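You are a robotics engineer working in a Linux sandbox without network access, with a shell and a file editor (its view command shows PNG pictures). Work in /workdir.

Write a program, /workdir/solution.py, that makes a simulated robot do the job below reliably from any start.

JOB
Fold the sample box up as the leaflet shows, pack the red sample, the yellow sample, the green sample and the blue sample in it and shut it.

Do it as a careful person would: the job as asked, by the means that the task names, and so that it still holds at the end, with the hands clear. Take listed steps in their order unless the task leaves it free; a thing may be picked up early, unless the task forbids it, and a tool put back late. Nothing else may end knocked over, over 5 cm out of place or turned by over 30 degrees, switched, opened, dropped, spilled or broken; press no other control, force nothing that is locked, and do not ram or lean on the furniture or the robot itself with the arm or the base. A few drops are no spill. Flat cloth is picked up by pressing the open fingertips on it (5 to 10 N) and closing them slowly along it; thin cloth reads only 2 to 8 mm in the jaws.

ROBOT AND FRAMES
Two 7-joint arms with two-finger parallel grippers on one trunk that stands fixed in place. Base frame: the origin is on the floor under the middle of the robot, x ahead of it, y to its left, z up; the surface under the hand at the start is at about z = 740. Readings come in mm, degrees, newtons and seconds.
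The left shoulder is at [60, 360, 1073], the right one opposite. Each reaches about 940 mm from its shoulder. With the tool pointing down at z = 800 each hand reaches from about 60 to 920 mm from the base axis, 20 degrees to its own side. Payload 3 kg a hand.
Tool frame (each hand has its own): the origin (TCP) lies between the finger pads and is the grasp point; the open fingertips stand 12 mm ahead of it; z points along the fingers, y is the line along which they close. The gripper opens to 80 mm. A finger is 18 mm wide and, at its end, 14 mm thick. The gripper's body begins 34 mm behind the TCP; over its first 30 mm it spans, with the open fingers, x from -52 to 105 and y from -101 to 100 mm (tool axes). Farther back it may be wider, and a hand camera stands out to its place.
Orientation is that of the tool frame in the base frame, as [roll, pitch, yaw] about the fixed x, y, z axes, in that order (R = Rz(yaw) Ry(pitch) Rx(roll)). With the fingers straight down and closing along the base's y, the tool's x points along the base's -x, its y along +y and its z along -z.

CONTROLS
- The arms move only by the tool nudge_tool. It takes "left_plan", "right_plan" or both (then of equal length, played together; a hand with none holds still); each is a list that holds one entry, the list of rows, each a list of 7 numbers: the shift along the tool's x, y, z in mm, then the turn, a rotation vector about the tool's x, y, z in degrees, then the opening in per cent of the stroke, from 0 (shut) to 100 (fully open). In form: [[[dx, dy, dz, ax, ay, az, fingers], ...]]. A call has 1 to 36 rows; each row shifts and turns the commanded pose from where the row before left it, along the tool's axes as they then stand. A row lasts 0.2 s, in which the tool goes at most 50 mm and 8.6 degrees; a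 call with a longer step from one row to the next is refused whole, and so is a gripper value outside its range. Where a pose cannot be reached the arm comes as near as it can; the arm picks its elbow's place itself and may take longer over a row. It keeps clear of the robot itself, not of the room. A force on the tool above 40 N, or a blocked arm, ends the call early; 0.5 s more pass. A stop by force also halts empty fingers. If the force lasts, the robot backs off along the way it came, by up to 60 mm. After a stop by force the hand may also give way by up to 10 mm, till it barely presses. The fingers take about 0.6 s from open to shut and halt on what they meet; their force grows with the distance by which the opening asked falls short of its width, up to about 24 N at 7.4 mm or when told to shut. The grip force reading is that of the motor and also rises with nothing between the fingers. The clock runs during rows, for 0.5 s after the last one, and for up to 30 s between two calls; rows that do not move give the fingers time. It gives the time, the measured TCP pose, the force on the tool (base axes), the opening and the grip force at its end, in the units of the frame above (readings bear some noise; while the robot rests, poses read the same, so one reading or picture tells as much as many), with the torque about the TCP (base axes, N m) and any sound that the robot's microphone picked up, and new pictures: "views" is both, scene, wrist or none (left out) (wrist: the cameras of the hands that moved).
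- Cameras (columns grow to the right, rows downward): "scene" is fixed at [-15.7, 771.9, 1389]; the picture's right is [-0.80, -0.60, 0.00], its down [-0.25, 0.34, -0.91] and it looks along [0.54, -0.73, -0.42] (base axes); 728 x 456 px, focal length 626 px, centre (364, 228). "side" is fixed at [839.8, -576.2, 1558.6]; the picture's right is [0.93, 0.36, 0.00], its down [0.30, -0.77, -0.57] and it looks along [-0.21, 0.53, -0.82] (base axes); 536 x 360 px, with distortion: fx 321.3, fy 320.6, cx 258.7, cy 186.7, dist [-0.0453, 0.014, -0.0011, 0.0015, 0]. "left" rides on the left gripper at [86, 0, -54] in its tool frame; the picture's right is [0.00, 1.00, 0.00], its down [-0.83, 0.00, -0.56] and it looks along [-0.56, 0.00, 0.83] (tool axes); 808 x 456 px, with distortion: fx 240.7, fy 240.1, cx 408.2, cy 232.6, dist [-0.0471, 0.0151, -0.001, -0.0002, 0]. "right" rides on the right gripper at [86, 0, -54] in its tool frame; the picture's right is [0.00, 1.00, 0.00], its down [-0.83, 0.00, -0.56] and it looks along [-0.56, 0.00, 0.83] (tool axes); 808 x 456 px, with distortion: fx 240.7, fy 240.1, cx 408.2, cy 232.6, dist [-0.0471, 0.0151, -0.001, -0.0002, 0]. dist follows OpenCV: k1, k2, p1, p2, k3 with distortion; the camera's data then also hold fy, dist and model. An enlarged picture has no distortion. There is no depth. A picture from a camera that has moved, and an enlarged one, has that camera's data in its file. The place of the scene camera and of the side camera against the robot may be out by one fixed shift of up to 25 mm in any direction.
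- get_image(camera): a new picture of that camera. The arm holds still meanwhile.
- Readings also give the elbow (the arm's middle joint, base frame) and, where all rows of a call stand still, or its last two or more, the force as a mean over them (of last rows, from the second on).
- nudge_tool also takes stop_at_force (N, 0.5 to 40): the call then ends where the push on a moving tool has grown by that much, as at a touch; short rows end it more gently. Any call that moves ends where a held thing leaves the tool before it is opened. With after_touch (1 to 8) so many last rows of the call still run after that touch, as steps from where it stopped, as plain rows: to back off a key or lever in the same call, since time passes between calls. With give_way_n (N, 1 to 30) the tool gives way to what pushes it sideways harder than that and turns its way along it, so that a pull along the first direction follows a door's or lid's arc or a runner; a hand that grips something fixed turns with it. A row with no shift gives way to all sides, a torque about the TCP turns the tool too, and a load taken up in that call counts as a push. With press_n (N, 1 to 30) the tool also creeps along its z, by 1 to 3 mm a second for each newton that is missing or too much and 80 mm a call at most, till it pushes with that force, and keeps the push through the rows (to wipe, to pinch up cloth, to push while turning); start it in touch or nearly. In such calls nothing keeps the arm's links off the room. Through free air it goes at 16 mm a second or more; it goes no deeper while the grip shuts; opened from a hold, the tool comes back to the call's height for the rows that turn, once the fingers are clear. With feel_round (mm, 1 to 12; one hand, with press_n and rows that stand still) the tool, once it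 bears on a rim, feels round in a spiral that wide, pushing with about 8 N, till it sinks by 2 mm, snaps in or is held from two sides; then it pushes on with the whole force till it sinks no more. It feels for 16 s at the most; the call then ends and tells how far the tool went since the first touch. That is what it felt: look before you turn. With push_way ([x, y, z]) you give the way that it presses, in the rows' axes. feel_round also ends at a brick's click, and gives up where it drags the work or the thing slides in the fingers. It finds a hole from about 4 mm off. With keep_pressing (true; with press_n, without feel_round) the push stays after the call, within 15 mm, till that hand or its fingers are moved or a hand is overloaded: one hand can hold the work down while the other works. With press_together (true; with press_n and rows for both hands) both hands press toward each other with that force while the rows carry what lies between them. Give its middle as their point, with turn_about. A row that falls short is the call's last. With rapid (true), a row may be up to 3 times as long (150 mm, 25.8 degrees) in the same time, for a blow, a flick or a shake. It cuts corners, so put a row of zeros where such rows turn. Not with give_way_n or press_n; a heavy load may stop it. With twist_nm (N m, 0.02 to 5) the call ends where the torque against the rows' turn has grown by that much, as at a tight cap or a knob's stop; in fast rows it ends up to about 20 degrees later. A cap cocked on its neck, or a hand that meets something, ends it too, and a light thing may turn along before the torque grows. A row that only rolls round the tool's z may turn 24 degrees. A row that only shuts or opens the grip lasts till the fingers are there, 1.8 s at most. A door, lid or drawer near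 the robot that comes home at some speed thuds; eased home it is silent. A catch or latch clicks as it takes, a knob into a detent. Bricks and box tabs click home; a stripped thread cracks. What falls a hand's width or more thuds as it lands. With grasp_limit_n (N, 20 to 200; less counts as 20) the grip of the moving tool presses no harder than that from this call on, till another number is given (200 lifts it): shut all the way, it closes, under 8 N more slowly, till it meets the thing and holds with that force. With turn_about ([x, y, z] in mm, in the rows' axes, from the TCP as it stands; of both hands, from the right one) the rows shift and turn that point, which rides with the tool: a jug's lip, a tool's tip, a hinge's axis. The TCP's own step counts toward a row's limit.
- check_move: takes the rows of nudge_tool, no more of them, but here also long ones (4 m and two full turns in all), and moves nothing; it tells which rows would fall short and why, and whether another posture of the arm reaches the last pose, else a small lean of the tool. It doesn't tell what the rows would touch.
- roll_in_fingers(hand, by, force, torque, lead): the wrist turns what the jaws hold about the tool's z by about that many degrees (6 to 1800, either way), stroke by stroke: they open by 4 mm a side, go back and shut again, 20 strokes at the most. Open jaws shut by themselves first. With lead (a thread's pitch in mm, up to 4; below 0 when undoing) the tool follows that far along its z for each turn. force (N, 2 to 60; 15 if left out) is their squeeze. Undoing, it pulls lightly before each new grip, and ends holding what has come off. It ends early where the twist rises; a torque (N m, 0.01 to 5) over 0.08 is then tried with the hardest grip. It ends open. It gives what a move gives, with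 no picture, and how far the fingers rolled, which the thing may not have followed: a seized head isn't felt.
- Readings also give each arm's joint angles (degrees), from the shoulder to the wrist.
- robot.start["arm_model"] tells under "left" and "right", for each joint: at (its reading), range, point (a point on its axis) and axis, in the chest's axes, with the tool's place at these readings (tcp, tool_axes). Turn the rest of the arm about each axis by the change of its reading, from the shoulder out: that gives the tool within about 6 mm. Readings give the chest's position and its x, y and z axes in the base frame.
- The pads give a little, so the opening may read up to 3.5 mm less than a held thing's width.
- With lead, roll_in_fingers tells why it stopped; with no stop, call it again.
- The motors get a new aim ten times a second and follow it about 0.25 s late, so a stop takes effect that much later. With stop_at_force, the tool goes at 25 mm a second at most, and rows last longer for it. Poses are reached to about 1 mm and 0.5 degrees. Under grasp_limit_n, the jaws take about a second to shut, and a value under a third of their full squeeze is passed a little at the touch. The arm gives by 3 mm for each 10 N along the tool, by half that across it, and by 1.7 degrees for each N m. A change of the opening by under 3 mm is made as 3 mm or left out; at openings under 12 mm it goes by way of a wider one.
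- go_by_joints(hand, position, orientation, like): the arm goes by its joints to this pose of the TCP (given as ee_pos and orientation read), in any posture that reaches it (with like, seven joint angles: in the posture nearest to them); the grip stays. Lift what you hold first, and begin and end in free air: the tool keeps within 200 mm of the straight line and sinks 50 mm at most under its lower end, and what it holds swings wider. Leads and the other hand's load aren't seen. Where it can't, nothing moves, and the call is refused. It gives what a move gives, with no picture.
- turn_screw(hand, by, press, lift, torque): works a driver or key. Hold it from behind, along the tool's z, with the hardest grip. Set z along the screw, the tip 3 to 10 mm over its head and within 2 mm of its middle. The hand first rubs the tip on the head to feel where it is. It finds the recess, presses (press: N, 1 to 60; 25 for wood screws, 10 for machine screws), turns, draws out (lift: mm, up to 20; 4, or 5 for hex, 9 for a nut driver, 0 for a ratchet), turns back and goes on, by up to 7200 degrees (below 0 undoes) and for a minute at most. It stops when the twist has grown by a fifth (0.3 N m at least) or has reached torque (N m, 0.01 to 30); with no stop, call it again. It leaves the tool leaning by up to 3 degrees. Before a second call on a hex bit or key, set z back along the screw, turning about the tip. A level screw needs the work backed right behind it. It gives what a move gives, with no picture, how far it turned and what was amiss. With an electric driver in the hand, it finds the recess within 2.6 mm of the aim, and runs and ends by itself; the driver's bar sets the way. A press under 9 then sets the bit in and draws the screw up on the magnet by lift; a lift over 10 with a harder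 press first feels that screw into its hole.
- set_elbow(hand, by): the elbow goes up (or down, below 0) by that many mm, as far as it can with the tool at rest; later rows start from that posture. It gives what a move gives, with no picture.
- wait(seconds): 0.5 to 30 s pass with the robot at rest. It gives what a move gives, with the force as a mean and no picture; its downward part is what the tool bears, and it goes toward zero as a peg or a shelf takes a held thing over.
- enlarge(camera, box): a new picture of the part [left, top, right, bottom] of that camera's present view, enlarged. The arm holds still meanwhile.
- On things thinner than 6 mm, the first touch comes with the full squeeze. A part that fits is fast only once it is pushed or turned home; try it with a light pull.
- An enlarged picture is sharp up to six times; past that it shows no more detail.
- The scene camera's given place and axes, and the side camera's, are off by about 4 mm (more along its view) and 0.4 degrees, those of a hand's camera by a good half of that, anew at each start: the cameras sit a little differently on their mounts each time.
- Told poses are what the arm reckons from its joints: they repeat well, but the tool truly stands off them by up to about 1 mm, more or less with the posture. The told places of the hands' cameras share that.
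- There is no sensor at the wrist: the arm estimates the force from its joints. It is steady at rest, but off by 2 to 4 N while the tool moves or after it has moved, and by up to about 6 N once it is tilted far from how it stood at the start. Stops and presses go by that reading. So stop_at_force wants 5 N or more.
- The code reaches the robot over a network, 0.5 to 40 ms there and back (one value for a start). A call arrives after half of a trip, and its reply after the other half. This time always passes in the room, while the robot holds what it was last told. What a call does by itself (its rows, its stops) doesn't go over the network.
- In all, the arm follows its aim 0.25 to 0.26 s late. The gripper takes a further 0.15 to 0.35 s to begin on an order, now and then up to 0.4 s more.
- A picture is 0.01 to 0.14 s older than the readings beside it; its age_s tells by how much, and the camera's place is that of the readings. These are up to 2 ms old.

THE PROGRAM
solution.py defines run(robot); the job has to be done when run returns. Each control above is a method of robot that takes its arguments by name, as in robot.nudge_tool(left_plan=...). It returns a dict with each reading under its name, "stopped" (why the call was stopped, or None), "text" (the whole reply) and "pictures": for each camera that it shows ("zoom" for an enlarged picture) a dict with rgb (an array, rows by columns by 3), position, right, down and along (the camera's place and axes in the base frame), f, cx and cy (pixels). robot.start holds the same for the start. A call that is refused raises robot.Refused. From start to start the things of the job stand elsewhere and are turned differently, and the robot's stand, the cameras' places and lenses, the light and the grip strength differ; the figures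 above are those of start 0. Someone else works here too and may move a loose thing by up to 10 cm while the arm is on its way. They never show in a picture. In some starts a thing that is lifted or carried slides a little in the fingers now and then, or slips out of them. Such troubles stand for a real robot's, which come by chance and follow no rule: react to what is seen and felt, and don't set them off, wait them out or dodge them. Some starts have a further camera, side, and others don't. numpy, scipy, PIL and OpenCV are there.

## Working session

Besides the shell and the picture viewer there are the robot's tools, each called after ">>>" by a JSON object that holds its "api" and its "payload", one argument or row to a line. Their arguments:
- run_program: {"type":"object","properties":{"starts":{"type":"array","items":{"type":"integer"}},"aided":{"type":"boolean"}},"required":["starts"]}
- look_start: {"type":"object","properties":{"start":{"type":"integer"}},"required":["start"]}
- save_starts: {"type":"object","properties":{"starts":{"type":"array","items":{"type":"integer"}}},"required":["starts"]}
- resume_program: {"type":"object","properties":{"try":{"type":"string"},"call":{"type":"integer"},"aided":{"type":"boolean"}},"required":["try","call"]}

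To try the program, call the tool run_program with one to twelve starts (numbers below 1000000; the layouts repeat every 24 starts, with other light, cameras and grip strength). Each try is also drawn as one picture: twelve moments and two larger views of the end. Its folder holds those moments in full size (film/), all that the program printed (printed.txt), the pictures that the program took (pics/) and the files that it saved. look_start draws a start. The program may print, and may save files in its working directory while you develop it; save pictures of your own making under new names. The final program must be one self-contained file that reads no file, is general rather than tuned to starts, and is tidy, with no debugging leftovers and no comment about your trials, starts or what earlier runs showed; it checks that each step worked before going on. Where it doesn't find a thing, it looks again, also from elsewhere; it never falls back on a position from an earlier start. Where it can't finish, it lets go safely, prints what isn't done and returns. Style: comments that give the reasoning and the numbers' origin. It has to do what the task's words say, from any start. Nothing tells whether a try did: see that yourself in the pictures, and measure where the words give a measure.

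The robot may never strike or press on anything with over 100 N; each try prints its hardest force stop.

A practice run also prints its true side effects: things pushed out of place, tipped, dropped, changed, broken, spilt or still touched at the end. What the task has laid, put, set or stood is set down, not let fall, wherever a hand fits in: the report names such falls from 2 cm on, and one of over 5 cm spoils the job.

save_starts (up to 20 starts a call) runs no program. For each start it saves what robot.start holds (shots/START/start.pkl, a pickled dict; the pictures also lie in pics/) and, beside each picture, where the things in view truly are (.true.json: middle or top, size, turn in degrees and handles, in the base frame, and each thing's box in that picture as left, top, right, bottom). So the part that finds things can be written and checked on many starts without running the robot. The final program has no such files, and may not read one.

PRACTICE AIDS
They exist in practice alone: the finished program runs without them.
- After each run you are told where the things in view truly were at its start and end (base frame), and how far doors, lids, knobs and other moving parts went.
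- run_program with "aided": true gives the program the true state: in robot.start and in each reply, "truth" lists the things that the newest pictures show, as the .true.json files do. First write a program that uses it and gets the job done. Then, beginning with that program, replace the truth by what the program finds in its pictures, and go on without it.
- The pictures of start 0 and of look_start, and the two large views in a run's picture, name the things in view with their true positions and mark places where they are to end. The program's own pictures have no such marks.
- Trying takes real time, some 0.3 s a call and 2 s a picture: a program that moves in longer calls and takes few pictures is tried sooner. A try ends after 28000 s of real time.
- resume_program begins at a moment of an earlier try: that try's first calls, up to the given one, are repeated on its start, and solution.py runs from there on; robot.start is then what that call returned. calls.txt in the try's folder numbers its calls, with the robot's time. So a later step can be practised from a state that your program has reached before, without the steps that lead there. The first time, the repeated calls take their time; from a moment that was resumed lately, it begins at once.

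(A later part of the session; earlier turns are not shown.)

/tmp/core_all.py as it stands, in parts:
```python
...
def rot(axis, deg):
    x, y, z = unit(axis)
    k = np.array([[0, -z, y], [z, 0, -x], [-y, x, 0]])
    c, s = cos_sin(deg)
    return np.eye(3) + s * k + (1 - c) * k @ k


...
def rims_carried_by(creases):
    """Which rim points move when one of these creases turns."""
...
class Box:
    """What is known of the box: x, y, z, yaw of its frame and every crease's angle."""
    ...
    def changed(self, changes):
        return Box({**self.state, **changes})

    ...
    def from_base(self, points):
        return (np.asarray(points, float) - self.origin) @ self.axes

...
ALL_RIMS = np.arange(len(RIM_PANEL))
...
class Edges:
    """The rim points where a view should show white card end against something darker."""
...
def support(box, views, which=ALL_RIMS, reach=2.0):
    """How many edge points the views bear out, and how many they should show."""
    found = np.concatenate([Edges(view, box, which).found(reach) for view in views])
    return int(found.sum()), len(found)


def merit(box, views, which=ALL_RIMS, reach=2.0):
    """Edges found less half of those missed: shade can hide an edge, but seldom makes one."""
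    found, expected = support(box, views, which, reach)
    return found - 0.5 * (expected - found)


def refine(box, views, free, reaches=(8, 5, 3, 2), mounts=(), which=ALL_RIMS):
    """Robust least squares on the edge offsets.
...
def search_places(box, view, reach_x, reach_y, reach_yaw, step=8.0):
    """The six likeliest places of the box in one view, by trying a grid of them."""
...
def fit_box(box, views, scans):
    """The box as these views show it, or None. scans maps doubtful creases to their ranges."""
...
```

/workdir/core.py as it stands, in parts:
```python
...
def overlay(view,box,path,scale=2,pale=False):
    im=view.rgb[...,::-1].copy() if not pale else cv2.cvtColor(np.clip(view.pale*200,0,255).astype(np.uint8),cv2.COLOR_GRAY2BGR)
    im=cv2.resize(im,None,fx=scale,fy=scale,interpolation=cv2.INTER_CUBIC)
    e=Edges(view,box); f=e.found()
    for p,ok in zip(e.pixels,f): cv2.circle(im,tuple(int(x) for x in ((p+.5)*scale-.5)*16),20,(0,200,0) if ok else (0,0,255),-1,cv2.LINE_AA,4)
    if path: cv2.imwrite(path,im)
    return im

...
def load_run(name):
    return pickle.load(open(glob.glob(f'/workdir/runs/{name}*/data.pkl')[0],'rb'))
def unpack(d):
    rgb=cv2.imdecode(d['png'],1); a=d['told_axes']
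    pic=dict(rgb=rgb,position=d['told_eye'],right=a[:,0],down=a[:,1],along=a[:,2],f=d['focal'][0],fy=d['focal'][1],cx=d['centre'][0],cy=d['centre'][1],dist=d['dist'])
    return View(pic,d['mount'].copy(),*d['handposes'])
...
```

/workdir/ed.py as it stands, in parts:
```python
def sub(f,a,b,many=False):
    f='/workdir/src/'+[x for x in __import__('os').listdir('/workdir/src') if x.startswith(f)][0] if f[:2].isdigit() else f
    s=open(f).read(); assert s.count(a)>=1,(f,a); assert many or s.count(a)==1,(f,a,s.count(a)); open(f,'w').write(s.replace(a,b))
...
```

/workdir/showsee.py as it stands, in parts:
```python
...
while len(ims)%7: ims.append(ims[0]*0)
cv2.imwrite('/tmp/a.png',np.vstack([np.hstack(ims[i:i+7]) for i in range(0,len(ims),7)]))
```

```bash
cd /workdir && cat src/50* | sed -n 1,70p; python3 - <<'E'
from core import *
import glob,os
np.set_printoptions(precision=1,suppress=True,linewidth=200)
for d in sorted(glob.glob('runs/08[14]_start*'))+sorted(glob.glob('runs/07[6-9]_start*'))+sorted(glob.glob('runs/080_start*')):
    try: D=load_run(os.path.basename(d))
    except Exception as e: continue
    pts=[n for n,(t,_) in D['points'].items() if t.startswith('shut_lid')]
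    if not pts: continue
    n0=min(pts)
    L=[l for l in D['looks'] if l['n']==n0 and l['truth'] and l['fit']]
    if not L: continue
    T=Box(L[-1]['truth']); E=Box(L[-1]['fit'])
    out=[]
    for s in D['extra']['sees']:
        if s['n']==n0 and s['truth']:
            t=T.from_base(s['truth']['centre']); e=E.from_base(s['fit'][0])
            out.append(f"{s['name'][0]} {t[0]:5.1f}/{e[0]:5.1f} {t[1]:4.0f}/{e[1]:3.0f}")
    print(os.path.basename(d)[:11].ljust(11),' | '.join(out),'W',round(T['wing',-1]),round(T['wing',1]),'e',round(E['wing',-1]),round(E['wing',1]))
E
```

```text
# ---------------------------------------------------------------------------
# The samples: U-shaped covers, painted outside and grey inside
# ---------------------------------------------------------------------------

HUES = {"red": 355, "yellow": 47, "green": 141, "blue": 212}  # in packing order
SAMPLE_LENGTH, SAMPLE_WIDTH, SAMPLE_HEIGHT = 72.0, 25.0, 31.0
MIDDLE = SAMPLE_HEIGHT / 2 * Z


def make_shell():
    """A cover's painted faces as quadrilaterals: its walls and round back, then its rims."""
    half = [(30, 12.5, 0), (33, 12.2, 6), (34.5, 11.8, 21), (36, 8.5, 26.5), (36, 3, 30)]
    outer = np.array(half + [(x, -y, z) for x, y, z in reversed(half)])
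    inner, other_end = outer * (1, 0.82, 0.92), vec(-1, 1, 1)
    ribs = [(inner * other_end, outer * other_end), (outer * other_end, outer), (outer, inner)]
    faces = [(a[k], b[k], b[k + 1], a[k + 1]) for a, b in ribs for k in range(len(outer) - 1)]
    faces += [(a * other_end, a, b, b * other_end) for a, b in ((inner[0], outer[0]), (outer[-1], inner[-1]))]
    return np.array(faces)


SHELL = make_shell()


class Sample:
    """A sample's place: the middle of its foot in the base frame, and its long axis.

    One that has fallen may also slope along that axis and be rolled about it, both
    about its middle.
    """

    def __init__(self, foot, yaw, slope=0.0, roll=0.0):
        self.foot, self.yaw, self.slope, self.roll = np.asarray(foot, float), yaw, slope, roll
        self.axes = rot(Z, yaw) @ rot(Y, slope)

    def to_base(self, points):
        return (np.asarray(points, float) - MIDDLE) @ self.axes.T + MIDDLE + self.foot

    def covers(self, points):
        local = (points - self.foot) @ rot(Z, self.yaw)
        return np.any(np.all(np.abs(local[:, :2]) < (SAMPLE_LENGTH / 2 - 1, SAMPLE_WIDTH / 2 - 1), 1))

    def faces(self, grow=1.0):
        return self.to_base(MIDDLE + grow * (SHELL - MIDDLE) @ rot(X, self.roll).T)

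    def outline(self, view, grow=1.0):
        return cv2.convexHull(view.project(self.faces(grow)).reshape(-1, 2).astype(np.float32))[:, 0]

    def moved(self, step):
        """Shifted along, across and up, then turned in yaw, slope and roll."""
        return Sample(self.foot + rot(Z, self.yaw) @ step[:3], *(step[3:] + (self.yaw, self.slope, self.roll)))

    def reversed(self):
        """The same place, counted from the other end."""
        return Sample(self.foot, self.yaw + 180, -self.slope, -self.roll)


def paint_votes(view, name, box):
    """For each pixel, how well it suits this sample's paint and how well its lining, from -1 to 1.

    The limits part the paints from their look-alikes: the tan table and the brown cut
    edges (yellow), the pale green bench next door, and the floor, half as bright as blue.
    The lining has a tenth more blue than red, which card has not, even in shade.
    """
    hue, saturation, value = cv2.split(cv2.cvtColor(view.colour, cv2.COLOR_RGB2HSV))
    red, green, blue = cv2.split(view.colour)
    limits = {"red": (14, 0.35, 0.25), "yellow": (14, 0.48, 0.45), "green": (28, 0.33, 0.25), "blue": (14, 0.38, 0.55)}
    paints = {other: (np.abs(wrap(hue - HUES[other])) < spread) & (saturation > vivid) & (value > bright)
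              for other, (spread, vivid, bright) in limits.items()}
    lining = (blue > 1.06 * red) & (blue > 1.02 * green) & (saturation < 0.33) & (value < 0.7)
    rays = view.rays(lattice(np.arange(2, view.width, 4), np.arange(2, view.height, 4)))
081_start1  r  41.4/ 39.7  -36/-36 | y  41.3/ 39.3   18/ 19 | g -41.4/-42.7  -24/-24 | b -35.6/-36.1   21/ 21 W 95 98 e 93 98
081_start10 r  40.0/ 38.5  -23/-21 | y  50.0/ 50.2   38/ 42 | g -41.0/-42.1  -25/-23 | b -42.0/-42.0   20/ 23 W 95 97 e 96 101
081_start21 r  41.0/ 39.6  -25/-24 | y  41.0/ 40.8   22/ 23 | g -39.0/-39.5  -23/-21 | b -39.0/-38.7   22/ 24 W 93 96 e 92 97
081_start22 r  42.0/ 40.2  -24/-23 | y  43.0/ 41.5   20/ 22 | g -41.0/-42.4  -24/-22 | b -37.0/-37.9   21/ 22 W 96 96 e 97 100
081_start23 r  45.0/ 43.7  -25/-23 | y  38.0/ 37.1   19/ 20 | g -41.0/-41.7  -39/-37 | b -37.0/-37.0   20/ 22 W 95 96 e 96 100
081_start29 r  45.0/ 43.6  -36/-35 | y  36.0/ 36.4   19/ 20 | g -40.0/-41.1  -25/-22 | b -42.0/-41.1   21/ 24 W 95 95 e 95 99
081_start32 r  39.0/ 37.7  -25/-24 | y  42.0/ 40.4   20/ 20 | g -38.0/-39.6  -28/-27 | b -36.0/-35.9   20/ 22 W 97 96 e 97 99
081_start36 r  42.0/ 39.2  -26/-24 | y  38.0/ 35.8   18/ 21 | g -36.0/-38.2  -38/-35 | b -43.0/-43.6   19/ 22 W 95 96 e 96 101
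081_start37 r  38.0/ 36.5  -23/-21 | y  37.0/ 36.3   21/ 22 | g -40.0/-40.8  -23/-21 | b -39.0/-39.1   21/ 24 W 95 94 e 95 98
081_start40 r  42.0/ 39.3  -24/-21 | y  37.0/ 35.1   21/ 23 | g -37.0/-38.7  -27/-23 | b -37.0/-37.8   19/ 23 W 95 96 e 96 100
081_start44 r  39.0/ 37.7  -24/-23 | y  43.0/ 42.7   20/ 21 | g -43.0/-43.7  -27/-25 | b -40.0/-40.0   19/ 22 W 95 97 e 96 102
084_start48 r  39.0/ 37.1  -32/-31 | y  44.0/ 43.6   21/ 22 | g -39.0/-39.9  -24/-22 | b -40.0/-40.6   20/ 23 W 93 98 e 93 99
084_start50 r  38.6/ 37.5  -24/-24 | y  41.4/ 39.6   21/ 21 | g -39.6/-40.8  -31/-32 | b -41.6/-41.5   21/ 22 W 94 96 e 94 98
084_start52 r  39.0/ 38.0  -25/-23 | y  43.0/ 43.1   20/ 21 | g -36.0/-35.0  -31/-30 | b -38.0/-37.5   20/ 22 W 95 95 e 96 100
084_start53 r  44.0/ 42.3  -36/-36 | y  36.0/ 35.2   21/ 21 | g -42.0/-43.6  -24/-22 | b -36.0/-37.4   21/ 23 W 95 96 e 93 97
084_start54 r  46.0/ 44.3  -24/-22 | y  43.0/ 41.5   20/ 22 | g -37.0/-37.5  -24/-22 | b -42.0/-42.1   20/ 22 W 94 97 e 95 101
084_start56 r  43.0/ 41.4  -24/-23 | y  41.0/ 39.1   21/ 23 | g -38.0/-38.8  -31/-30 | b -38.0/-37.5   21/ 24 W 96 94 e 97 99
084_start58 r  41.0/ 39.9  -23/-22 | y  44.0/ 43.8   23/ 24 | g -42.0/-43.6  -38/-36 | b -43.0/-43.1   20/ 23 W 96 96 e 97 99
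084_start59 r  38.0/ 36.6  -25/-24 | y  39.0/ 37.5   21/ 22 | g -35.0/-37.3  -23/-22 | b -37.0/-37.0   21/ 23 W 95 96 e 96 98
084_start60 r  37.0/ 35.6  -22/-21 | y  38.0/ 36.3   21/ 23 | g -37.0/-38.7  -23/-21 | b -38.0/-39.1   22/ 24 W 95 96 e 96 101
084_start61 r  37.0/ 36.0  -24/-22 | y  37.0/ 35.3   20/ 20 | g -42.0/-42.0  -23/-22 | b -39.0/-38.9   22/ 24 W 94 96 e 92 98
084_start64 r  38.0/ 35.9  -31/-29 | y  35.0/ 33.7   19/ 21 | g -38.0/-38.7  -24/-22 | b -42.0/-42.0   20/ 23 W 94 97 e 95 100
084_start68 r  41.0/ 39.9  -23/-21 | y  42.0/ 41.0   22/ 23 | g -37.0/-36.8  -25/-23 | b -40.0/-39.7   21/ 24 W 95 96 e 96 100
076_start4  r  41.0/ 40.1  -23/-23 | y  42.0/ 40.9   23/ 24 | g -38.0/-39.4  -23/-22 | b -35.0/-35.4   22/ 24 W 93 96 e 92 98
079_start14 r  42.0/ 40.7  -26/-24 | y  42.0/ 41.3   20/ 21 | g -39.0/-39.8  -24/-21 | b -40.0/-39.7   20/ 23 W 95 95 e 95 98
079_start15 r  39.0/ 36.9  -22/-20 | y  44.0/ 42.7   21/ 23 | g -41.0/-42.2  -25/-22 | b -40.0/-39.9   19/ 23 W 95 97 e 96 101
079_start17 r  38.0/ 36.3  -24/-21 | y  36.0/ 34.5   20/ 23 | g -39.0/-40.1  -24/-21 | b -41.0/-41.3   19/ 23 W 96 95 e 96 99
079_start18 r  40.0/ 37.6  -24/-23 | y  36.0/ 34.6   20/ 21 | g -39.0/-40.4  -22/-20 | b -38.0/-38.5   21/ 23 W 96 96 e 96 99
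079_start19 r  42.0/ 41.3  -27/-25 | y  35.0/ 34.9   19/ 21 | g -37.0/-36.6  -32/-30 | b -44.0/-43.1   21/ 24 W 94 97 e 95 100
079_start3  r  40.5/ 38.7  -31/-29 | y  42.4/ 41.6   20/ 23 | g -41.4/-42.0  -24/-21 | b -43.7/-43.1   20/ 23 W 94 96 e 95 101
079_start5  r  39.0/ 37.3  -25/-23 | y  37.0/ 35.9   21/ 21 | g -38.0/-38.2  -23/-21 | b -36.0/-36.4   22/ 24 W 93 96 e 92 98
079_start7  r  43.0/ 42.4  -23/-22 | y  43.0/ 42.5   20/ 21 | g -40.0/-39.9  -25/-23 | b -38.0/-37.0   21/ 23 W 96 96 e 94 97
079_start9  r  39.0/ 37.3  -23/-21 | y  42.0/ 41.2   21/ 23 | g -35.0/-36.5  -26/-23 | b -37.0/-37.7   19/ 22 W 96 98 e 96 101
```

```bash
cd /workdir && for s in 54 48 53 58 64 59; do echo == $s; grep -A1 -E "cost.*->\(.*" runs/084_start$s/printed.txt | grep -v '^--' | tail -8 | cut -c1-100 | paste - - | sed 's/askew0 aside0//; s/  */ /g' | cut -c1-150; done
python3 - <<'E'
from core import *
import glob,os
np.set_printoptions(precision=1,suppress=True,linewidth=200)
for d in sorted(glob.glob('runs/084_start*')):
    D=load_run(os.path.basename(d))
    n0=min(n for n,(t,_) in D['points'].items() if t.startswith("pack['red']"))
    out=[]
    for s in D['extra']['sees']:
        if s['n']>n0 and s['truth'] and len(s['views'])==2 and s['ok']:
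            v=s['views'][0]; pos=v['handposes'][0][0]
            if np.linalg.norm(pos-s['fit'][0])<110:
                e=(s['fit'][0]-np.array(s['truth']['centre']))@rot(Z,s['fit'][1])
                ax=v['handposes'][0][1][:,0]@rot(Z,s['fit'][1])
                out.append(f"{s['name'][0]} {e[0]*np.sign(ax[0]):5.1f}")
    print(d[-7:],out)
E
```

```text
== 54
 right cost4 askew-40 aside0 lean0 open60 (629,20)->(604,7,0)	 off [-5. 0. 15.1] -1 tilt 0 |596,-227,0 y0 t0
 right cost0 lean0 open50 (596,6)->(635,-207,0)	 off [ 4.1 -0.1 15.1] 0 tilt 0 BW45 |596,-227,0 y0 t0
 right cost0 lean0 open50 (783,-84)->(555,-251,0)	 off [ 4. 1.1 15.1] 0 tilt 0 BW45 |596,-227,0 y0 t0
 right cost0 lean0 open50 (709,-37)->(555,-207,180)	 off [-0.9 -0.1 15.1] 0 tilt 0 BW45 |596,-227,0 y0 t0
== 48
 right cost0 lean0 open50 (559,61)->(635,-204,180)	#505 look1 NONE 105/178 1s d(-1.7,0.7,0.4) NS86/90
 left cost1 lean10 open50 (800,84)->(635,-160,0)	 off [ 5.7 -0.7 14.8] 0 tilt 0 BW45 |597,-182,0 y0 t0
 right cost1 lean10 open50 (731,70)->(556,-205,0)	#561 look1 NONE 13/190 2s d(-1.6,0.3,0.4) NS86/90
 left cost0 lean0 open50 (654,139)->(556,-161,0)	 off [ 1.5 -1. 14.8] 0 tilt 0 BW45 |597,-182,0 y0 t0
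== 53
 left cost5 askew40 aside0 lean0 open60 (731,164)->(667,114,0)	 off [15. -1. 15.5] -1 tilt 0 |621,-174,0 y0 t0
 left cost0 lean0 open50 (678,113)->(582,-196,0)	 off [-2.8 -2. 15.5] 1 tilt 0 BW45 |621,-174,0 y0 t0
 left cost8 E lean20 open80 (843,92)->(727,39,180)	 off [ 1. -1. 15.5] 0 tilt 0 |621,-174,0 y0 t0
 left cost0 lean0 open50 (727,38)->(581,-152,0)	 off [ 3.6 -0.8 15.5] 1 tilt 0 BW45 |621,-174,0 y0 t0
== 58
 right cost1 lean10 open50 (784,-30)->(635,-175,180)	 off [ 3.2 1.6 14.7] 1 tilt 0 BW45 |594,-196,0 y0 t0
 right cost8 E lean20 open80 (695,90)->(619,44,120)	 off [-1. -1. 14.7] 0 tilt 0 |594,-196,0 y0 t0
 right cost0 lean0 open50 (619,45)->(555,-218,181)	 off [-1.3 0.9 14.7] -1 tilt 0 BW45 |594,-196,0 y0 t0
 left cost1 lean10 open50 (702,23)->(555,-174,181)	 off [-3.9 -2. 14.7] -3 tilt 0 BW45 |594,-196,0 y0 t0
== 64
 left cost16 askew60 aside24 lean39 open80 (891,59)->(630,47,270)	 off [-2. 13. 14.7] 3 tilt 0 |595,-165,0 y0 t0
 right cost0 lean0 open38 (628,59)->(634,-145,180)	 off [-4.1 -0.6 14.7] 0 tilt 0 BW45 |595,-165,0 y0 t0
 left cost0 lean0 open50 (540,47)->(554,-190,0)	 off [ 2.7 2.8 14.7] -1 tilt 0 BW45 |595,-165,0 y0 t0
 left cost0 lean0 open50 (720,48)->(555,-145,-0)	 off [-1.8 0.3 14.7] -1 tilt 0 BW45 |595,-165,0 y0 t0
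== 59
 left cost6 askew-10 aside0 lean32 open60 (916,162)->(712,61,0)	 off [ 6. -3. 15.3] -1 tilt 0 |621,-152,0 y0 t0
 left cost0 lean0 open50 (716,59)->(584,-173,0)	 off [ 2.3 -1.5 15.3] 0 tilt 0 BW45 |621,-152,0 y0 t0
 left cost5 askew40 aside0 lean0 open60 (765,213)->(667,121,0)	 off [15. -4. 15.3] -3 tilt 0 |621,-152,0 y0 t0
 left cost0 lean0 open50 (679,119)->(584,-129,0)	 off [ 0.4 -1.8 15.3] 0 tilt 0 BW45 |621,-152,0 y0 t0
start48 ['r   0.1', 'y   3.5', 'g   1.0', 'b   2.8']
start50 ['r   1.3', 'y   2.0', 'g   2.3', 'b  -0.6', 'b   4.3']
start52 ['r   1.3', 'y   2.3', 'g   1.4', 'b  -0.2', 'b   1.2']
start53 ['r  -0.6', 'r   0.9', 'y   1.6', 'g   4.2', 'g   1.5', 'b   0.6', 'b   3.3']
start54 ['r   2.7', 'y   0.2', 'y   2.9', 'g   3.6', 'b   0.9']
start56 ['r  -0.3', 'y   1.3', 'g   1.7', 'b  -0.5', 'b  -0.5']
start58 ['r   0.8', 'y   2.4', 'g  -0.8', 'g   0.1', 'b   3.5']
start59 ['r  -1.1', 'y   1.1', 'g   2.3', 'g   2.5', 'b  -0.4', 'b   2.4']
start60 ['r   2.5', 'y   1.6', 'y   2.1', 'g  -0.3', 'b  -0.0']
start61 ['r  -0.0', 'y   0.4', 'g   1.2', 'g   0.2', 'b   0.0']
start64 ['r  -0.8', 'b   1.4', 'y   0.6', 'y   2.1', 'g   3.1', 'b   1.4']
start68 ['r   0.4', 'y   0.8', 'g   2.9', 'b   0.4', 'b   0.7']
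```

```bash
cd /workdir && cat src/40* && cat refit.py && cat core.py | head -40
```

```text
# ---------------------------------------------------------------------------
# Fitting the box to pictures by its edges
# ---------------------------------------------------------------------------

EDGE_STEP = 0.10  # least fall in paleness over 2 px that counts as an edge; grain gives ~0.03
ALL_RIMS = np.arange(len(RIM_PANEL))
MOUNT_SPREAD = [3, 3, 3, 0.3, 0.3, 0.3]  # mm and degrees, from the robot's data


class Edges:
    """The rim points where a view should show white card end against something darker."""

    def __init__(self, view, box, which=ALL_RIMS):
        points, along, facing = box.rims(which)
        sight = view.pose()[0] - points
        distance = np.linalg.norm(sight, axis=1)
        crease = RIM_FACE[which] == 0
        # A crease's outline lies half the card's thickness beside its axis.
        beside = np.cross(along, sight)
        beside /= np.linalg.norm(beside, axis=1)[:, None]
        pixels = view.project(points + CARD / 2 * beside * crease[:, None])
        step = view.project(points + along) - view.project(points)
        normals = np.c_[-step[:, 1], step[:, 0]] / (np.linalg.norm(step, axis=1)[:, None] + 1e-9)
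        # A face seen flatter than 10 degrees is too thin to give an edge.
        keep = view.shows(pixels, 6) & (crease | (np.sum(sight * facing, 1) > 0.17 * distance))
        if keep.any():
            solids = box.solids() + view.hands
            is_card = np.array([name in PANELS for *_, name in solids] + [False])
            probes = np.vstack([pixels[keep] + d * normals[keep] for d in (-2.0, 0.8, 2.5)])
            hit, cut, depth = (a.reshape(3, -1) for a in view.first_hit(view.rays(probes), solids))
            own_depth = -sight[keep] @ view.pose()[1][:, 2]
            white = is_card[hit[0]] & ~cut[0] & (np.abs(depth[0] - own_depth) < 12)
            dark = (hit[1:] == -1) | (cut[1:] & ~crease[keep])
            keep[keep] = white & dark.all(0)
        self.view, self.which = view, which[keep]
        self.pixels, self.normals = pixels[keep], normals[keep]

    def search(self, reach):
        """Offset (px) and strength of the best falling edge within reach of each point."""
        if not len(self.which):
            return np.zeros(0), np.zeros(0)
        steps = np.arange(-reach - 1.5, reach + 1.6, 0.5)
        line = self.pixels[:, None] + steps[:, None] * self.normals[:, None]
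        aside = self.normals[:, None, ::-1] * vec(1, -1)
        profile = np.mean([lookup(self.view.pale, line + d * aside) for d in (-1.5, 0, 1.5)], 0)
        fall = profile[:, :-4] - profile[:, 4:]
        offsets = steps[2:-2]
        best = 1 + np.argmax(fall[:, 1:-1] * np.exp(-0.5 * (offsets[1:-1] / reach) ** 2), 1)
        before, peak, after = (fall[np.arange(len(best)), best + d] for d in (-1, 0, 1))
        bend = np.minimum(before - 2 * peak + after, -1e-6)
        return offsets[best] + 0.5 * np.clip(0.5 * (before - after) / bend, -1, 1), peak

    def found(self, reach=2.0):
        offset, strength = self.search(reach)
        return (strength > EDGE_STEP) & (np.abs(offset) < reach + 0.3)


def support(box, views, which=ALL_RIMS, reach=2.0):
    """How many edge points the views bear out, and how many they should show."""
    found = np.concatenate([Edges(view, box, which).found(reach) for view in views])
    return int(found.sum()), len(found)


def merit(box, views, which=ALL_RIMS, reach=2.0):
    """Edges found less half of those missed: shade can hide an edge, but seldom makes one."""
    found, expected = support(box, views, which, reach)
    return found - 0.5 * (expected - found)


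def refine(box, views, free, reaches=(8, 5, 3, 2), mounts=(), which=ALL_RIMS):
    """Robust least squares on the edge offsets.

    free maps each value that may change to how far it may well be off, which keeps a
    crease that no picture shows where it was. With mounts, those cameras are fitted too.
    """
    keys = list(free)
    spread = np.r_[[free[k] for k in keys], MOUNT_SPREAD * len(mounts)]
    values = np.concatenate([[box[k] for k in keys], *(m[:6] for m in mounts)])
    expected = np.r_[values[:len(keys)], np.zeros(6 * len(mounts))]

    def apply(numbers):
        for i, mount in enumerate(mounts):
            mount[:6] = numbers[len(keys) + 6 * i:][:6]
        return box.changed(dict(zip(keys, numbers)))

    for reach in reaches:
        edges = [Edges(view, apply(values), which) for view in views]
        offset, strength = (np.concatenate(c) for c in zip(*(e.search(reach) for e in edges)))

        def across(numbers):
            trial = apply(numbers)
            return np.concatenate([np.sum(e.view.project(trial.rims(e.which)[0]) * e.normals, 1)
                                   for e in edges])

        here = across(values)
        slope = np.stack([across(values + 0.01 * d) - here for d in np.eye(len(values))], 1) / 0.01
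        step = np.zeros(len(values))
        for scale in (reach, reach * 0.7, reach * 0.5, reach * 0.5):
            # Neighbouring points share their errors, so each counts as a 2 px measurement.
            weight = 0.25 * (strength > EDGE_STEP) / (1 + ((offset - slope @ step) / scale) ** 2) ** 2
            step = np.linalg.solve(slope.T @ (slope * weight[:, None]) + np.diag(spread ** -2.0),
                                   slope.T @ (weight * offset) + (expected - values) / spread ** 2)
        values = values + step
    return apply(values)


def scan_creases(box, views, scans, keep=6):
    """The likeliest settings of these creases, each tried over its whole range.

    They are taken from the base outward, in steps that move what they carry by 2.5 mm.
    A narrow wall tells little of its own angle, so several settings are followed up.
    """
    names, ranked = list(scans), [(0.0, box)]
    for i, name in enumerate(names):
        which = ALL_RIMS[rims_carried_by([name]) & ~rims_carried_by(names[i + 1:])]
        panel = PANELS[name]
        lever = np.linalg.norm(np.cross(RIM_POINT[which] - panel.hinge, panel.axis), axis=1).max()
        trials = [(score - 0.02 * abs(angle - box[name]), start.changed({name: angle})) for score, start in ranked
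                  for angle in np.arange(*scans[name], np.degrees(2.5 / max(lever, 30)))]
        ranked = []
        for score, trial in sorted(((score + 2 * merit(trial, views, which[::2], 2.5), trial)
                                    for score, trial in trials), key=lambda r: -r[0]):
            if len(ranked) < keep and all(max(abs(trial[n] - b[n]) for n in names) > 5 for _, b in ranked):
                ranked.append((score, trial))
    return [trial for _, trial in ranked]


def search_places(box, view, reach_x, reach_y, reach_yaw, step=8.0):
    """The six likeliest places of the box in one view, by trying a grid of them."""
    smooth = cv2.GaussianBlur(view.pale, (0, 0), 1.2)
    slope = np.stack(np.gradient(smooth)[::-1], -1)
    # Every edge counts alike, so that the table's edge against the floor does not win.
    slope /= np.maximum(np.linalg.norm(slope, axis=2, keepdims=True), EDGE_STEP / 2)
    pixel = np.linalg.norm(view.pose()[0] - box.origin) / view.focal[0]
    slope = cv2.GaussianBlur(slope, (0, 0), 0.4 * step / pixel)
    shifts = np.array([(x, y, 0) for x in np.arange(-reach_x, reach_x + 1, step)
                       for y in np.arange(-reach_y, reach_y + 1, step)])
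    ranked = []
    for yaw in box["yaw"] + np.arange(-reach_yaw, reach_yaw + 1, step / 2.5):
        turned = box.changed({"yaw": yaw})
        which = Edges(view, turned).which
        if not len(which):
            continue
        points, along, _ = turned.rims(which[::len(which) // 100 + 1])
        pixels = view.project(points + shifts[:, None])
        way = view.project(points + along + shifts[:, None]) - pixels
        here = lookup(slope, pixels)
        fall = (here[..., 0] * way[..., 1] - here[..., 1] * way[..., 0]) / (np.linalg.norm(way, axis=2) + 1e-9)
        scores = np.mean(fall * view.shows(pixels), 1)
        x, y, _ = box.origin + shifts[scores.argmax()]
        ranked.append((scores.max(), turned.changed({"x": x, "y": y})))
    return [place for _, place in sorted(ranked, key=lambda r: -r[0])[:6]]


def relocate(box, views, reach_x, reach_y, reach_yaw):
    places = [refine(place, views, {"x": 10, "y": 10, "yaw": 4}, (12, 8, 5, 3))
              for place in search_places(box, views[0], reach_x, reach_y, reach_yaw)]
    return max(places + [box], key=lambda place: merit(place, views, reach=4.0))
import sys,time; from core import *
from multiprocessing import Pool
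SHORT={('side',-1):'NS',('side',1):'FS',('ear',-1,1):'NFE',('ear',1,1):'FFE',('ear',-1,-1):'NBE',('ear',1,-1):'FBE','front':'FW','top':'WT','inner':'IW','back':'BW','lid':'LID','flap':'FL',('wing',-1):'NW',('wing',1):'FWG'}
def one(a):
    run,L=a; cv2.setNumThreads(1)
    views=[unpack(v) for v in L['views']]; scans=dict(L['scans']); T=L['truth']
    if 'front' in scans: scans={'front':(-2,95),'top':(-4,160)}
    t=time.time(); r=fit_box(Box(L['prior']),views,scans)
    if not r: return f"{run} #{L['n']} NONE"
    sup=support(r,views); car=support(r,views,ALL_RIMS[rims_carried_by(scans)])
    bad=max([abs(r[k]-T[k]) for k in scans if k in T]+[0])>4 or np.hypot(r['x']-T['x'],r['y']-T['y'])>3
    return ('!' if bad else ' ')+f"{run} #{L['n']} {sup[0]}/{sup[1]} c{car[0]}/{car[1]} {time.time()-t:.0f}s d({r['x']-T['x']:.1f},{r['y']-T['y']:.1f},{r['yaw']-T['yaw']:.1f}) "+' '.join(f"{SHORT[k]}{r[k]:.0f}/{T[k]:.0f}" for k in SHORT if k in T and (k in scans or abs(r[k]-T[k])>4))
if __name__=='__main__':
    jobs=[(run,L) for run in sys.argv[1:] if run[0]!='-' for L in load_run(run)['looks'] if L['scans'] and L['truth']]
    with Pool(2) as p:
        for s in p.imap(one,jobs):
            if '-a' in sys.argv or s[0]!=' ' or int(s.split('s d(')[0].split()[-1])>3: print(s)
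    print(len(jobs))
import glob
_src=''.join(open(f).read()+'\n\n' for f in sorted(glob.glob('/workdir/src/[0-8]*.py')))
open('/tmp/core_all.py','w').write(_src)
exec(compile(_src,'/tmp/core_all.py','exec'))
np.set_printoptions(precision=2,suppress=True,linewidth=200)
def hand_of(r,h): return (vec(*r[h+'_ee_pos']),Rotation.from_euler('xyz',r[h+'_orientation'],degrees=True).as_matrix(),r[h+'_width'])
def overlay(view,box,path,scale=2,pale=False):
    im=view.rgb[...,::-1].copy() if not pale else cv2.cvtColor(np.clip(view.pale*200,0,255).astype(np.uint8),cv2.COLOR_GRAY2BGR)
    im=cv2.resize(im,None,fx=scale,fy=scale,interpolation=cv2.INTER_CUBIC)
    e=Edges(view,box); f=e.found()
    for p,ok in zip(e.pixels,f): cv2.circle(im,tuple(int(x) for x in ((p+.5)*scale-.5)*16),20,(0,200,0) if ok else (0,0,255),-1,cv2.LINE_AA,4)
    if path: cv2.imwrite(path,im)
    return im

import pickle,json
def start_views(st):
    r=pickle.load(open(f'/workdir/shots/{st}/start.pkl','rb'))
    return [View(r['pictures'][h],np.zeros(8),hand_of(r,h),hand_of(r,o)) for h,o in (('right','left'),('left','right'))],r
def start_truth(st):
    T={}
    for f in glob.glob(f'/workdir/shots/{st}/pics/*.true.json'):
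        j=json.load(open(f)); j=j if isinstance(j,list) else j.get('things',j)
        for t in j: T[t['name']]=t
    return T

def load_run(name):
    return pickle.load(open(glob.glob(f'/workdir/runs/{name}*/data.pkl')[0],'rb'))
def unpack(d):
    rgb=cv2.imdecode(d['png'],1); a=d['told_axes']
    pic=dict(rgb=rgb,position=d['told_eye'],right=a[:,0],down=a[:,1],along=a[:,2],f=d['focal'][0],fy=d['focal'][1],cx=d['centre'][0],cy=d['centre'][1],dist=d['dist'])
    return View(pic,d['mount'].copy(),*d['handposes'])
def map_picture(heights,samples={},zoom=2):
    im=cv2.applyColorMap(np.clip(heights*.85,0,255).astype(np.uint8),cv2.COLORMAP_TURBO); im[heights==0]=255
    im=cv2.resize(im,None,fx=zoom,fy=zoom,interpolation=0)
    for k,s in samples.items():
        s=s if isinstance(s,Sample) else Sample(*s)
        q=((s.to_base([(-36,-12,0),(36,-12,0),(36,12,0),(-36,12,0)])[:,:2]-GRID[0,0])/CELL*zoom)[:,::-1].round().astype(np.int32)
        cv2.fillConvexPoly(im,q,dict(red=(0,0,255),yellow=(0,200,200),green=(0,160,0),blue=(255,0,0))[k])
    return im[::-1,::-1].copy()
```

```bash
cd /workdir && cat ed.py && python3 - <<'E'
from ed import *
sub('40','def search_places(box, view, reach_x, reach_y, reach_yaw, step=8.0):','def search_places(box, view, reach_x, reach_y, reach_yaw, rims, step=8.0):')
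sub('40','which = Edges(view, turned).which\n','which = Edges(view, turned, rims).which\n')
sub('40','''def relocate(box, views, reach_x, reach_y, reach_yaw):
    places = [refine(place, views, {"x": 10, "y": 10, "yaw": 4}, (12, 8, 5, 3))
              for place in search_places(box, views[0], reach_x, reach_y, reach_yaw)]
    return max(places + [box], key=lambda place: merit(place, views, reach=4.0))''',
'''def relocate(box, views, reach_x, reach_y, reach_yaw, rims=ALL_RIMS):
    places = [refine(place, views, {"x": 10, "y": 10, "yaw": 4}, (12, 8, 5, 3), which=rims)
              for place in search_places(box, views[0], reach_x, reach_y, reach_yaw, rims)]
    return max(places + [box], key=lambda place: merit(place, views, rims, 4.0))''')
E
cat > /tmp/t1.py <<'E'
import sys,time; sys.path.insert(0,'/workdir')
from core import *
from multiprocessing import Pool
def one(a):
    tag,L,shift=a; cv2.setNumThreads(1)
    views=[unpack(v) for v in L['views']]; T=L['truth']; scans=dict(L['scans'])
    box=Box(L['prior']); box=box.changed({'x':box['x']+shift[0],'y':box['y']+shift[1],'yaw':box['yaw']+shift[2]})
    out=[]
    for rims in (ALL_RIMS,ALL_RIMS[~rims_carried_by(scans)]):
        t=time.time(); r=relocate(box,views,120,120,40,rims)
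        out.append(f"{np.hypot(r['x']-T['x'],r['y']-T['y']):4.0f}/{abs(r['yaw']-T['yaw']):2.0f} {time.time()-t:.0f}s")
    return tag,L['n'],list(scans)[:2],out
if __name__=='__main__':
    rng=np.random.default_rng(0); jobs=[]
    D=load_run('084_start54')
    for L in D['looks']:
        if L['n']>=761: jobs.append(('54',L,(0,0,0)))
    for L in D['looks']:
        if L['n']<761 and L['scans'] and len(L['views'])==2: 
            a=rng.uniform(0,6.28); jobs.append(('54s',L,(90*np.cos(a),90*np.sin(a),rng.uniform(-20,20))))
    with Pool(2) as p:
        for s in p.imap(one,jobs): print(*s)
E
python3 /tmp/t1.py
```

```text
def sub(f,a,b,many=False):
    f='/workdir/src/'+[x for x in __import__('os').listdir('/workdir/src') if x.startswith(f)][0] if f[:2].isdigit() else f
    s=open(f).read(); assert s.count(a)>=1,(f,a); assert many or s.count(a)==1,(f,a,s.count(a)); open(f,'w').write(s.replace(a,b))
def fn(f,name,new):
    import re,os
    f='/workdir/src/'+[x for x in os.listdir('/workdir/src') if x.startswith(f)][0]
    s=open(f).read(); m=re.search(r'^( *)def '+name+r'\(',s,re.M); ind=m.group(1)
    e=re.search(r'\n\n+(?=^ {0,%d}\S)'%len(ind),s[m.end():],re.M); end=m.end()+e.start() if e else len(s.rstrip('\n'))
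    open(f,'w').write(s[:m.start()]+new.strip('\n')+s[end:])
54 761 ['back', 'lid'] ['  61/ 4 2s', '  58/ 1 1s']
54 763 ['back', 'lid'] ['  55/ 4 2s', '   2/ 0 1s']
54 765 ['back', 'lid'] ['   4/ 0 2s', '  27/ 0 1s']
54s 170 [('side', 1), ('ear', 1, 1)] ['   2/ 0 2s', '   2/ 0 1s']
54s 199 [('side', -1), ('ear', -1, 1)] ['   2/ 0 2s', '   2/ 0 2s']
54s 223 [('ear', -1, -1)] ['   2/ 0 2s', '   2/ 0 2s']
54s 247 [('ear', 1, -1)] ['   2/ 0 2s', '   2/ 0 2s']
54s 271 [('ear', -1, 1)] ['   2/ 0 2s', '   2/ 0 2s']
54s 296 [('ear', 1, 1)] ['   2/ 0 2s', '   2/ 0 2s']
54s 318 ['top'] ['   2/ 0 2s', '   2/ 0 1s']
54s 341 ['front', 'top'] ['   2/ 0 2s', '   2/ 0 1s']
54s 358 ['front', 'top'] ['   2/ 0 2s', '   2/ 1 1s']
54s 380 ['front', 'top'] ['   1/ 0 2s', '   1/ 0 1s']
54s 422 ['front', 'top'] ['   2/ 0 2s', '   2/ 0 1s']
54s 445 ['back', 'lid'] ['   2/ 1 2s', '   2/ 0 1s']
54s 467 ['back', 'lid'] ['   2/ 0 2s', '   2/ 0 1s']
54s 488 ['back', 'lid'] ['   2/ 1 2s', '   2/ 0 1s']
54s 509 ['back', 'lid'] ['   3/ 1 2s', '   3/ 0 1s']
54s 531 ['flap'] ['   2/ 0 2s', '   2/ 0 1s']
54s 554 [('wing', 1)] ['   1/ 0 2s', '   1/ 0 2s']
54s 576 [('wing', -1)] ['   2/ 0 2s', '   2/ 1 2s']
54s 599 ['back', 'lid'] ['   2/ 0 2s', '   2/ 0 1s']
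54s 627 ['back', 'lid'] ['   2/ 0 2s', '   2/ 0 1s']
54s 676 ['back', 'lid'] ['   2/ 0 2s', '   2/ 0 1s']
54s 704 ['back', 'lid'] ['   1/ 0 2s', '   1/ 0 1s']
54s 732 ['back', 'lid'] ['   2/ 0 2s', '   2/ 0 1s']
54s 738 ['back', 'lid'] ['   1/ 0 2s', '   1/ 0 1s']
```

```bash
cd /workdir && cat > /tmp/t2.py <<'E'
import sys,time; sys.path.insert(0,'/workdir')
from core import *
from multiprocessing import Pool
def one(a):
    L,ch=a; cv2.setNumThreads(1)
    views=[unpack(v) for v in L['views']]; T=L['truth']; scans=dict(L['scans'])
    box=Box(L['prior']).changed(ch)
    t=time.time(); r=fit_box(box,views,scans)
    if not r: return L['n'],ch,'NONE',round(time.time()-t)
    return L['n'],ch,f"{np.hypot(r['x']-T['x'],r['y']-T['y']):4.0f}/{abs(r['yaw']-T['yaw']):2.0f} back{r['back']:.0f} lid{r['lid']:.0f} fl{r['flap']:.0f} {support(r,views)} {time.time()-t:.0f}s"
if __name__=='__main__':
    D=load_run('084_start54')
    Ls=[L for L in D['looks'] if L['n']>=761]
    jobs=[(L,ch) for ch in ({'back':48,'lid':36},{'back':48,'lid':28},{'back':50,'lid':45},{'back':88,'lid':93}) for L in Ls]
    ims=[overlay(unpack(v),Box(Ls[0]['truth']),None,1) for v in Ls[0]['views']+Ls[2]['views']]
    cv2.imwrite('/tmp/a.png',np.vstack([np.hstack(ims[:2]),np.hstack(ims[2:])]))
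    with Pool(2) as p:
        for s in p.imap(one,jobs): print(*s)
E
python3 /tmp/t2.py
```

```text
761 {'back': 48, 'lid': 36} NONE 17
763 {'back': 48, 'lid': 36}    1/ 0 back47 lid36 fl74 (258, 286) 17s
765 {'back': 48, 'lid': 36}    3/ 0 back47 lid37 fl74 (254, 283) 16s
761 {'back': 48, 'lid': 28} NONE 16
763 {'back': 48, 'lid': 28}    8/ 0 back49 lid30 fl77 (186, 290) 16s
765 {'back': 48, 'lid': 28} NONE 15
761 {'back': 50, 'lid': 45} NONE 16
763 {'back': 50, 'lid': 45}    1/ 0 back47 lid36 fl74 (260, 286) 16s
765 {'back': 50, 'lid': 45} NONE 16
761 {'back': 88, 'lid': 93} NONE 16
763 {'back': 88, 'lid': 93}    1/ 0 back47 lid36 fl74 (260, 286) 15s
765 {'back': 88, 'lid': 93} NONE 15
```

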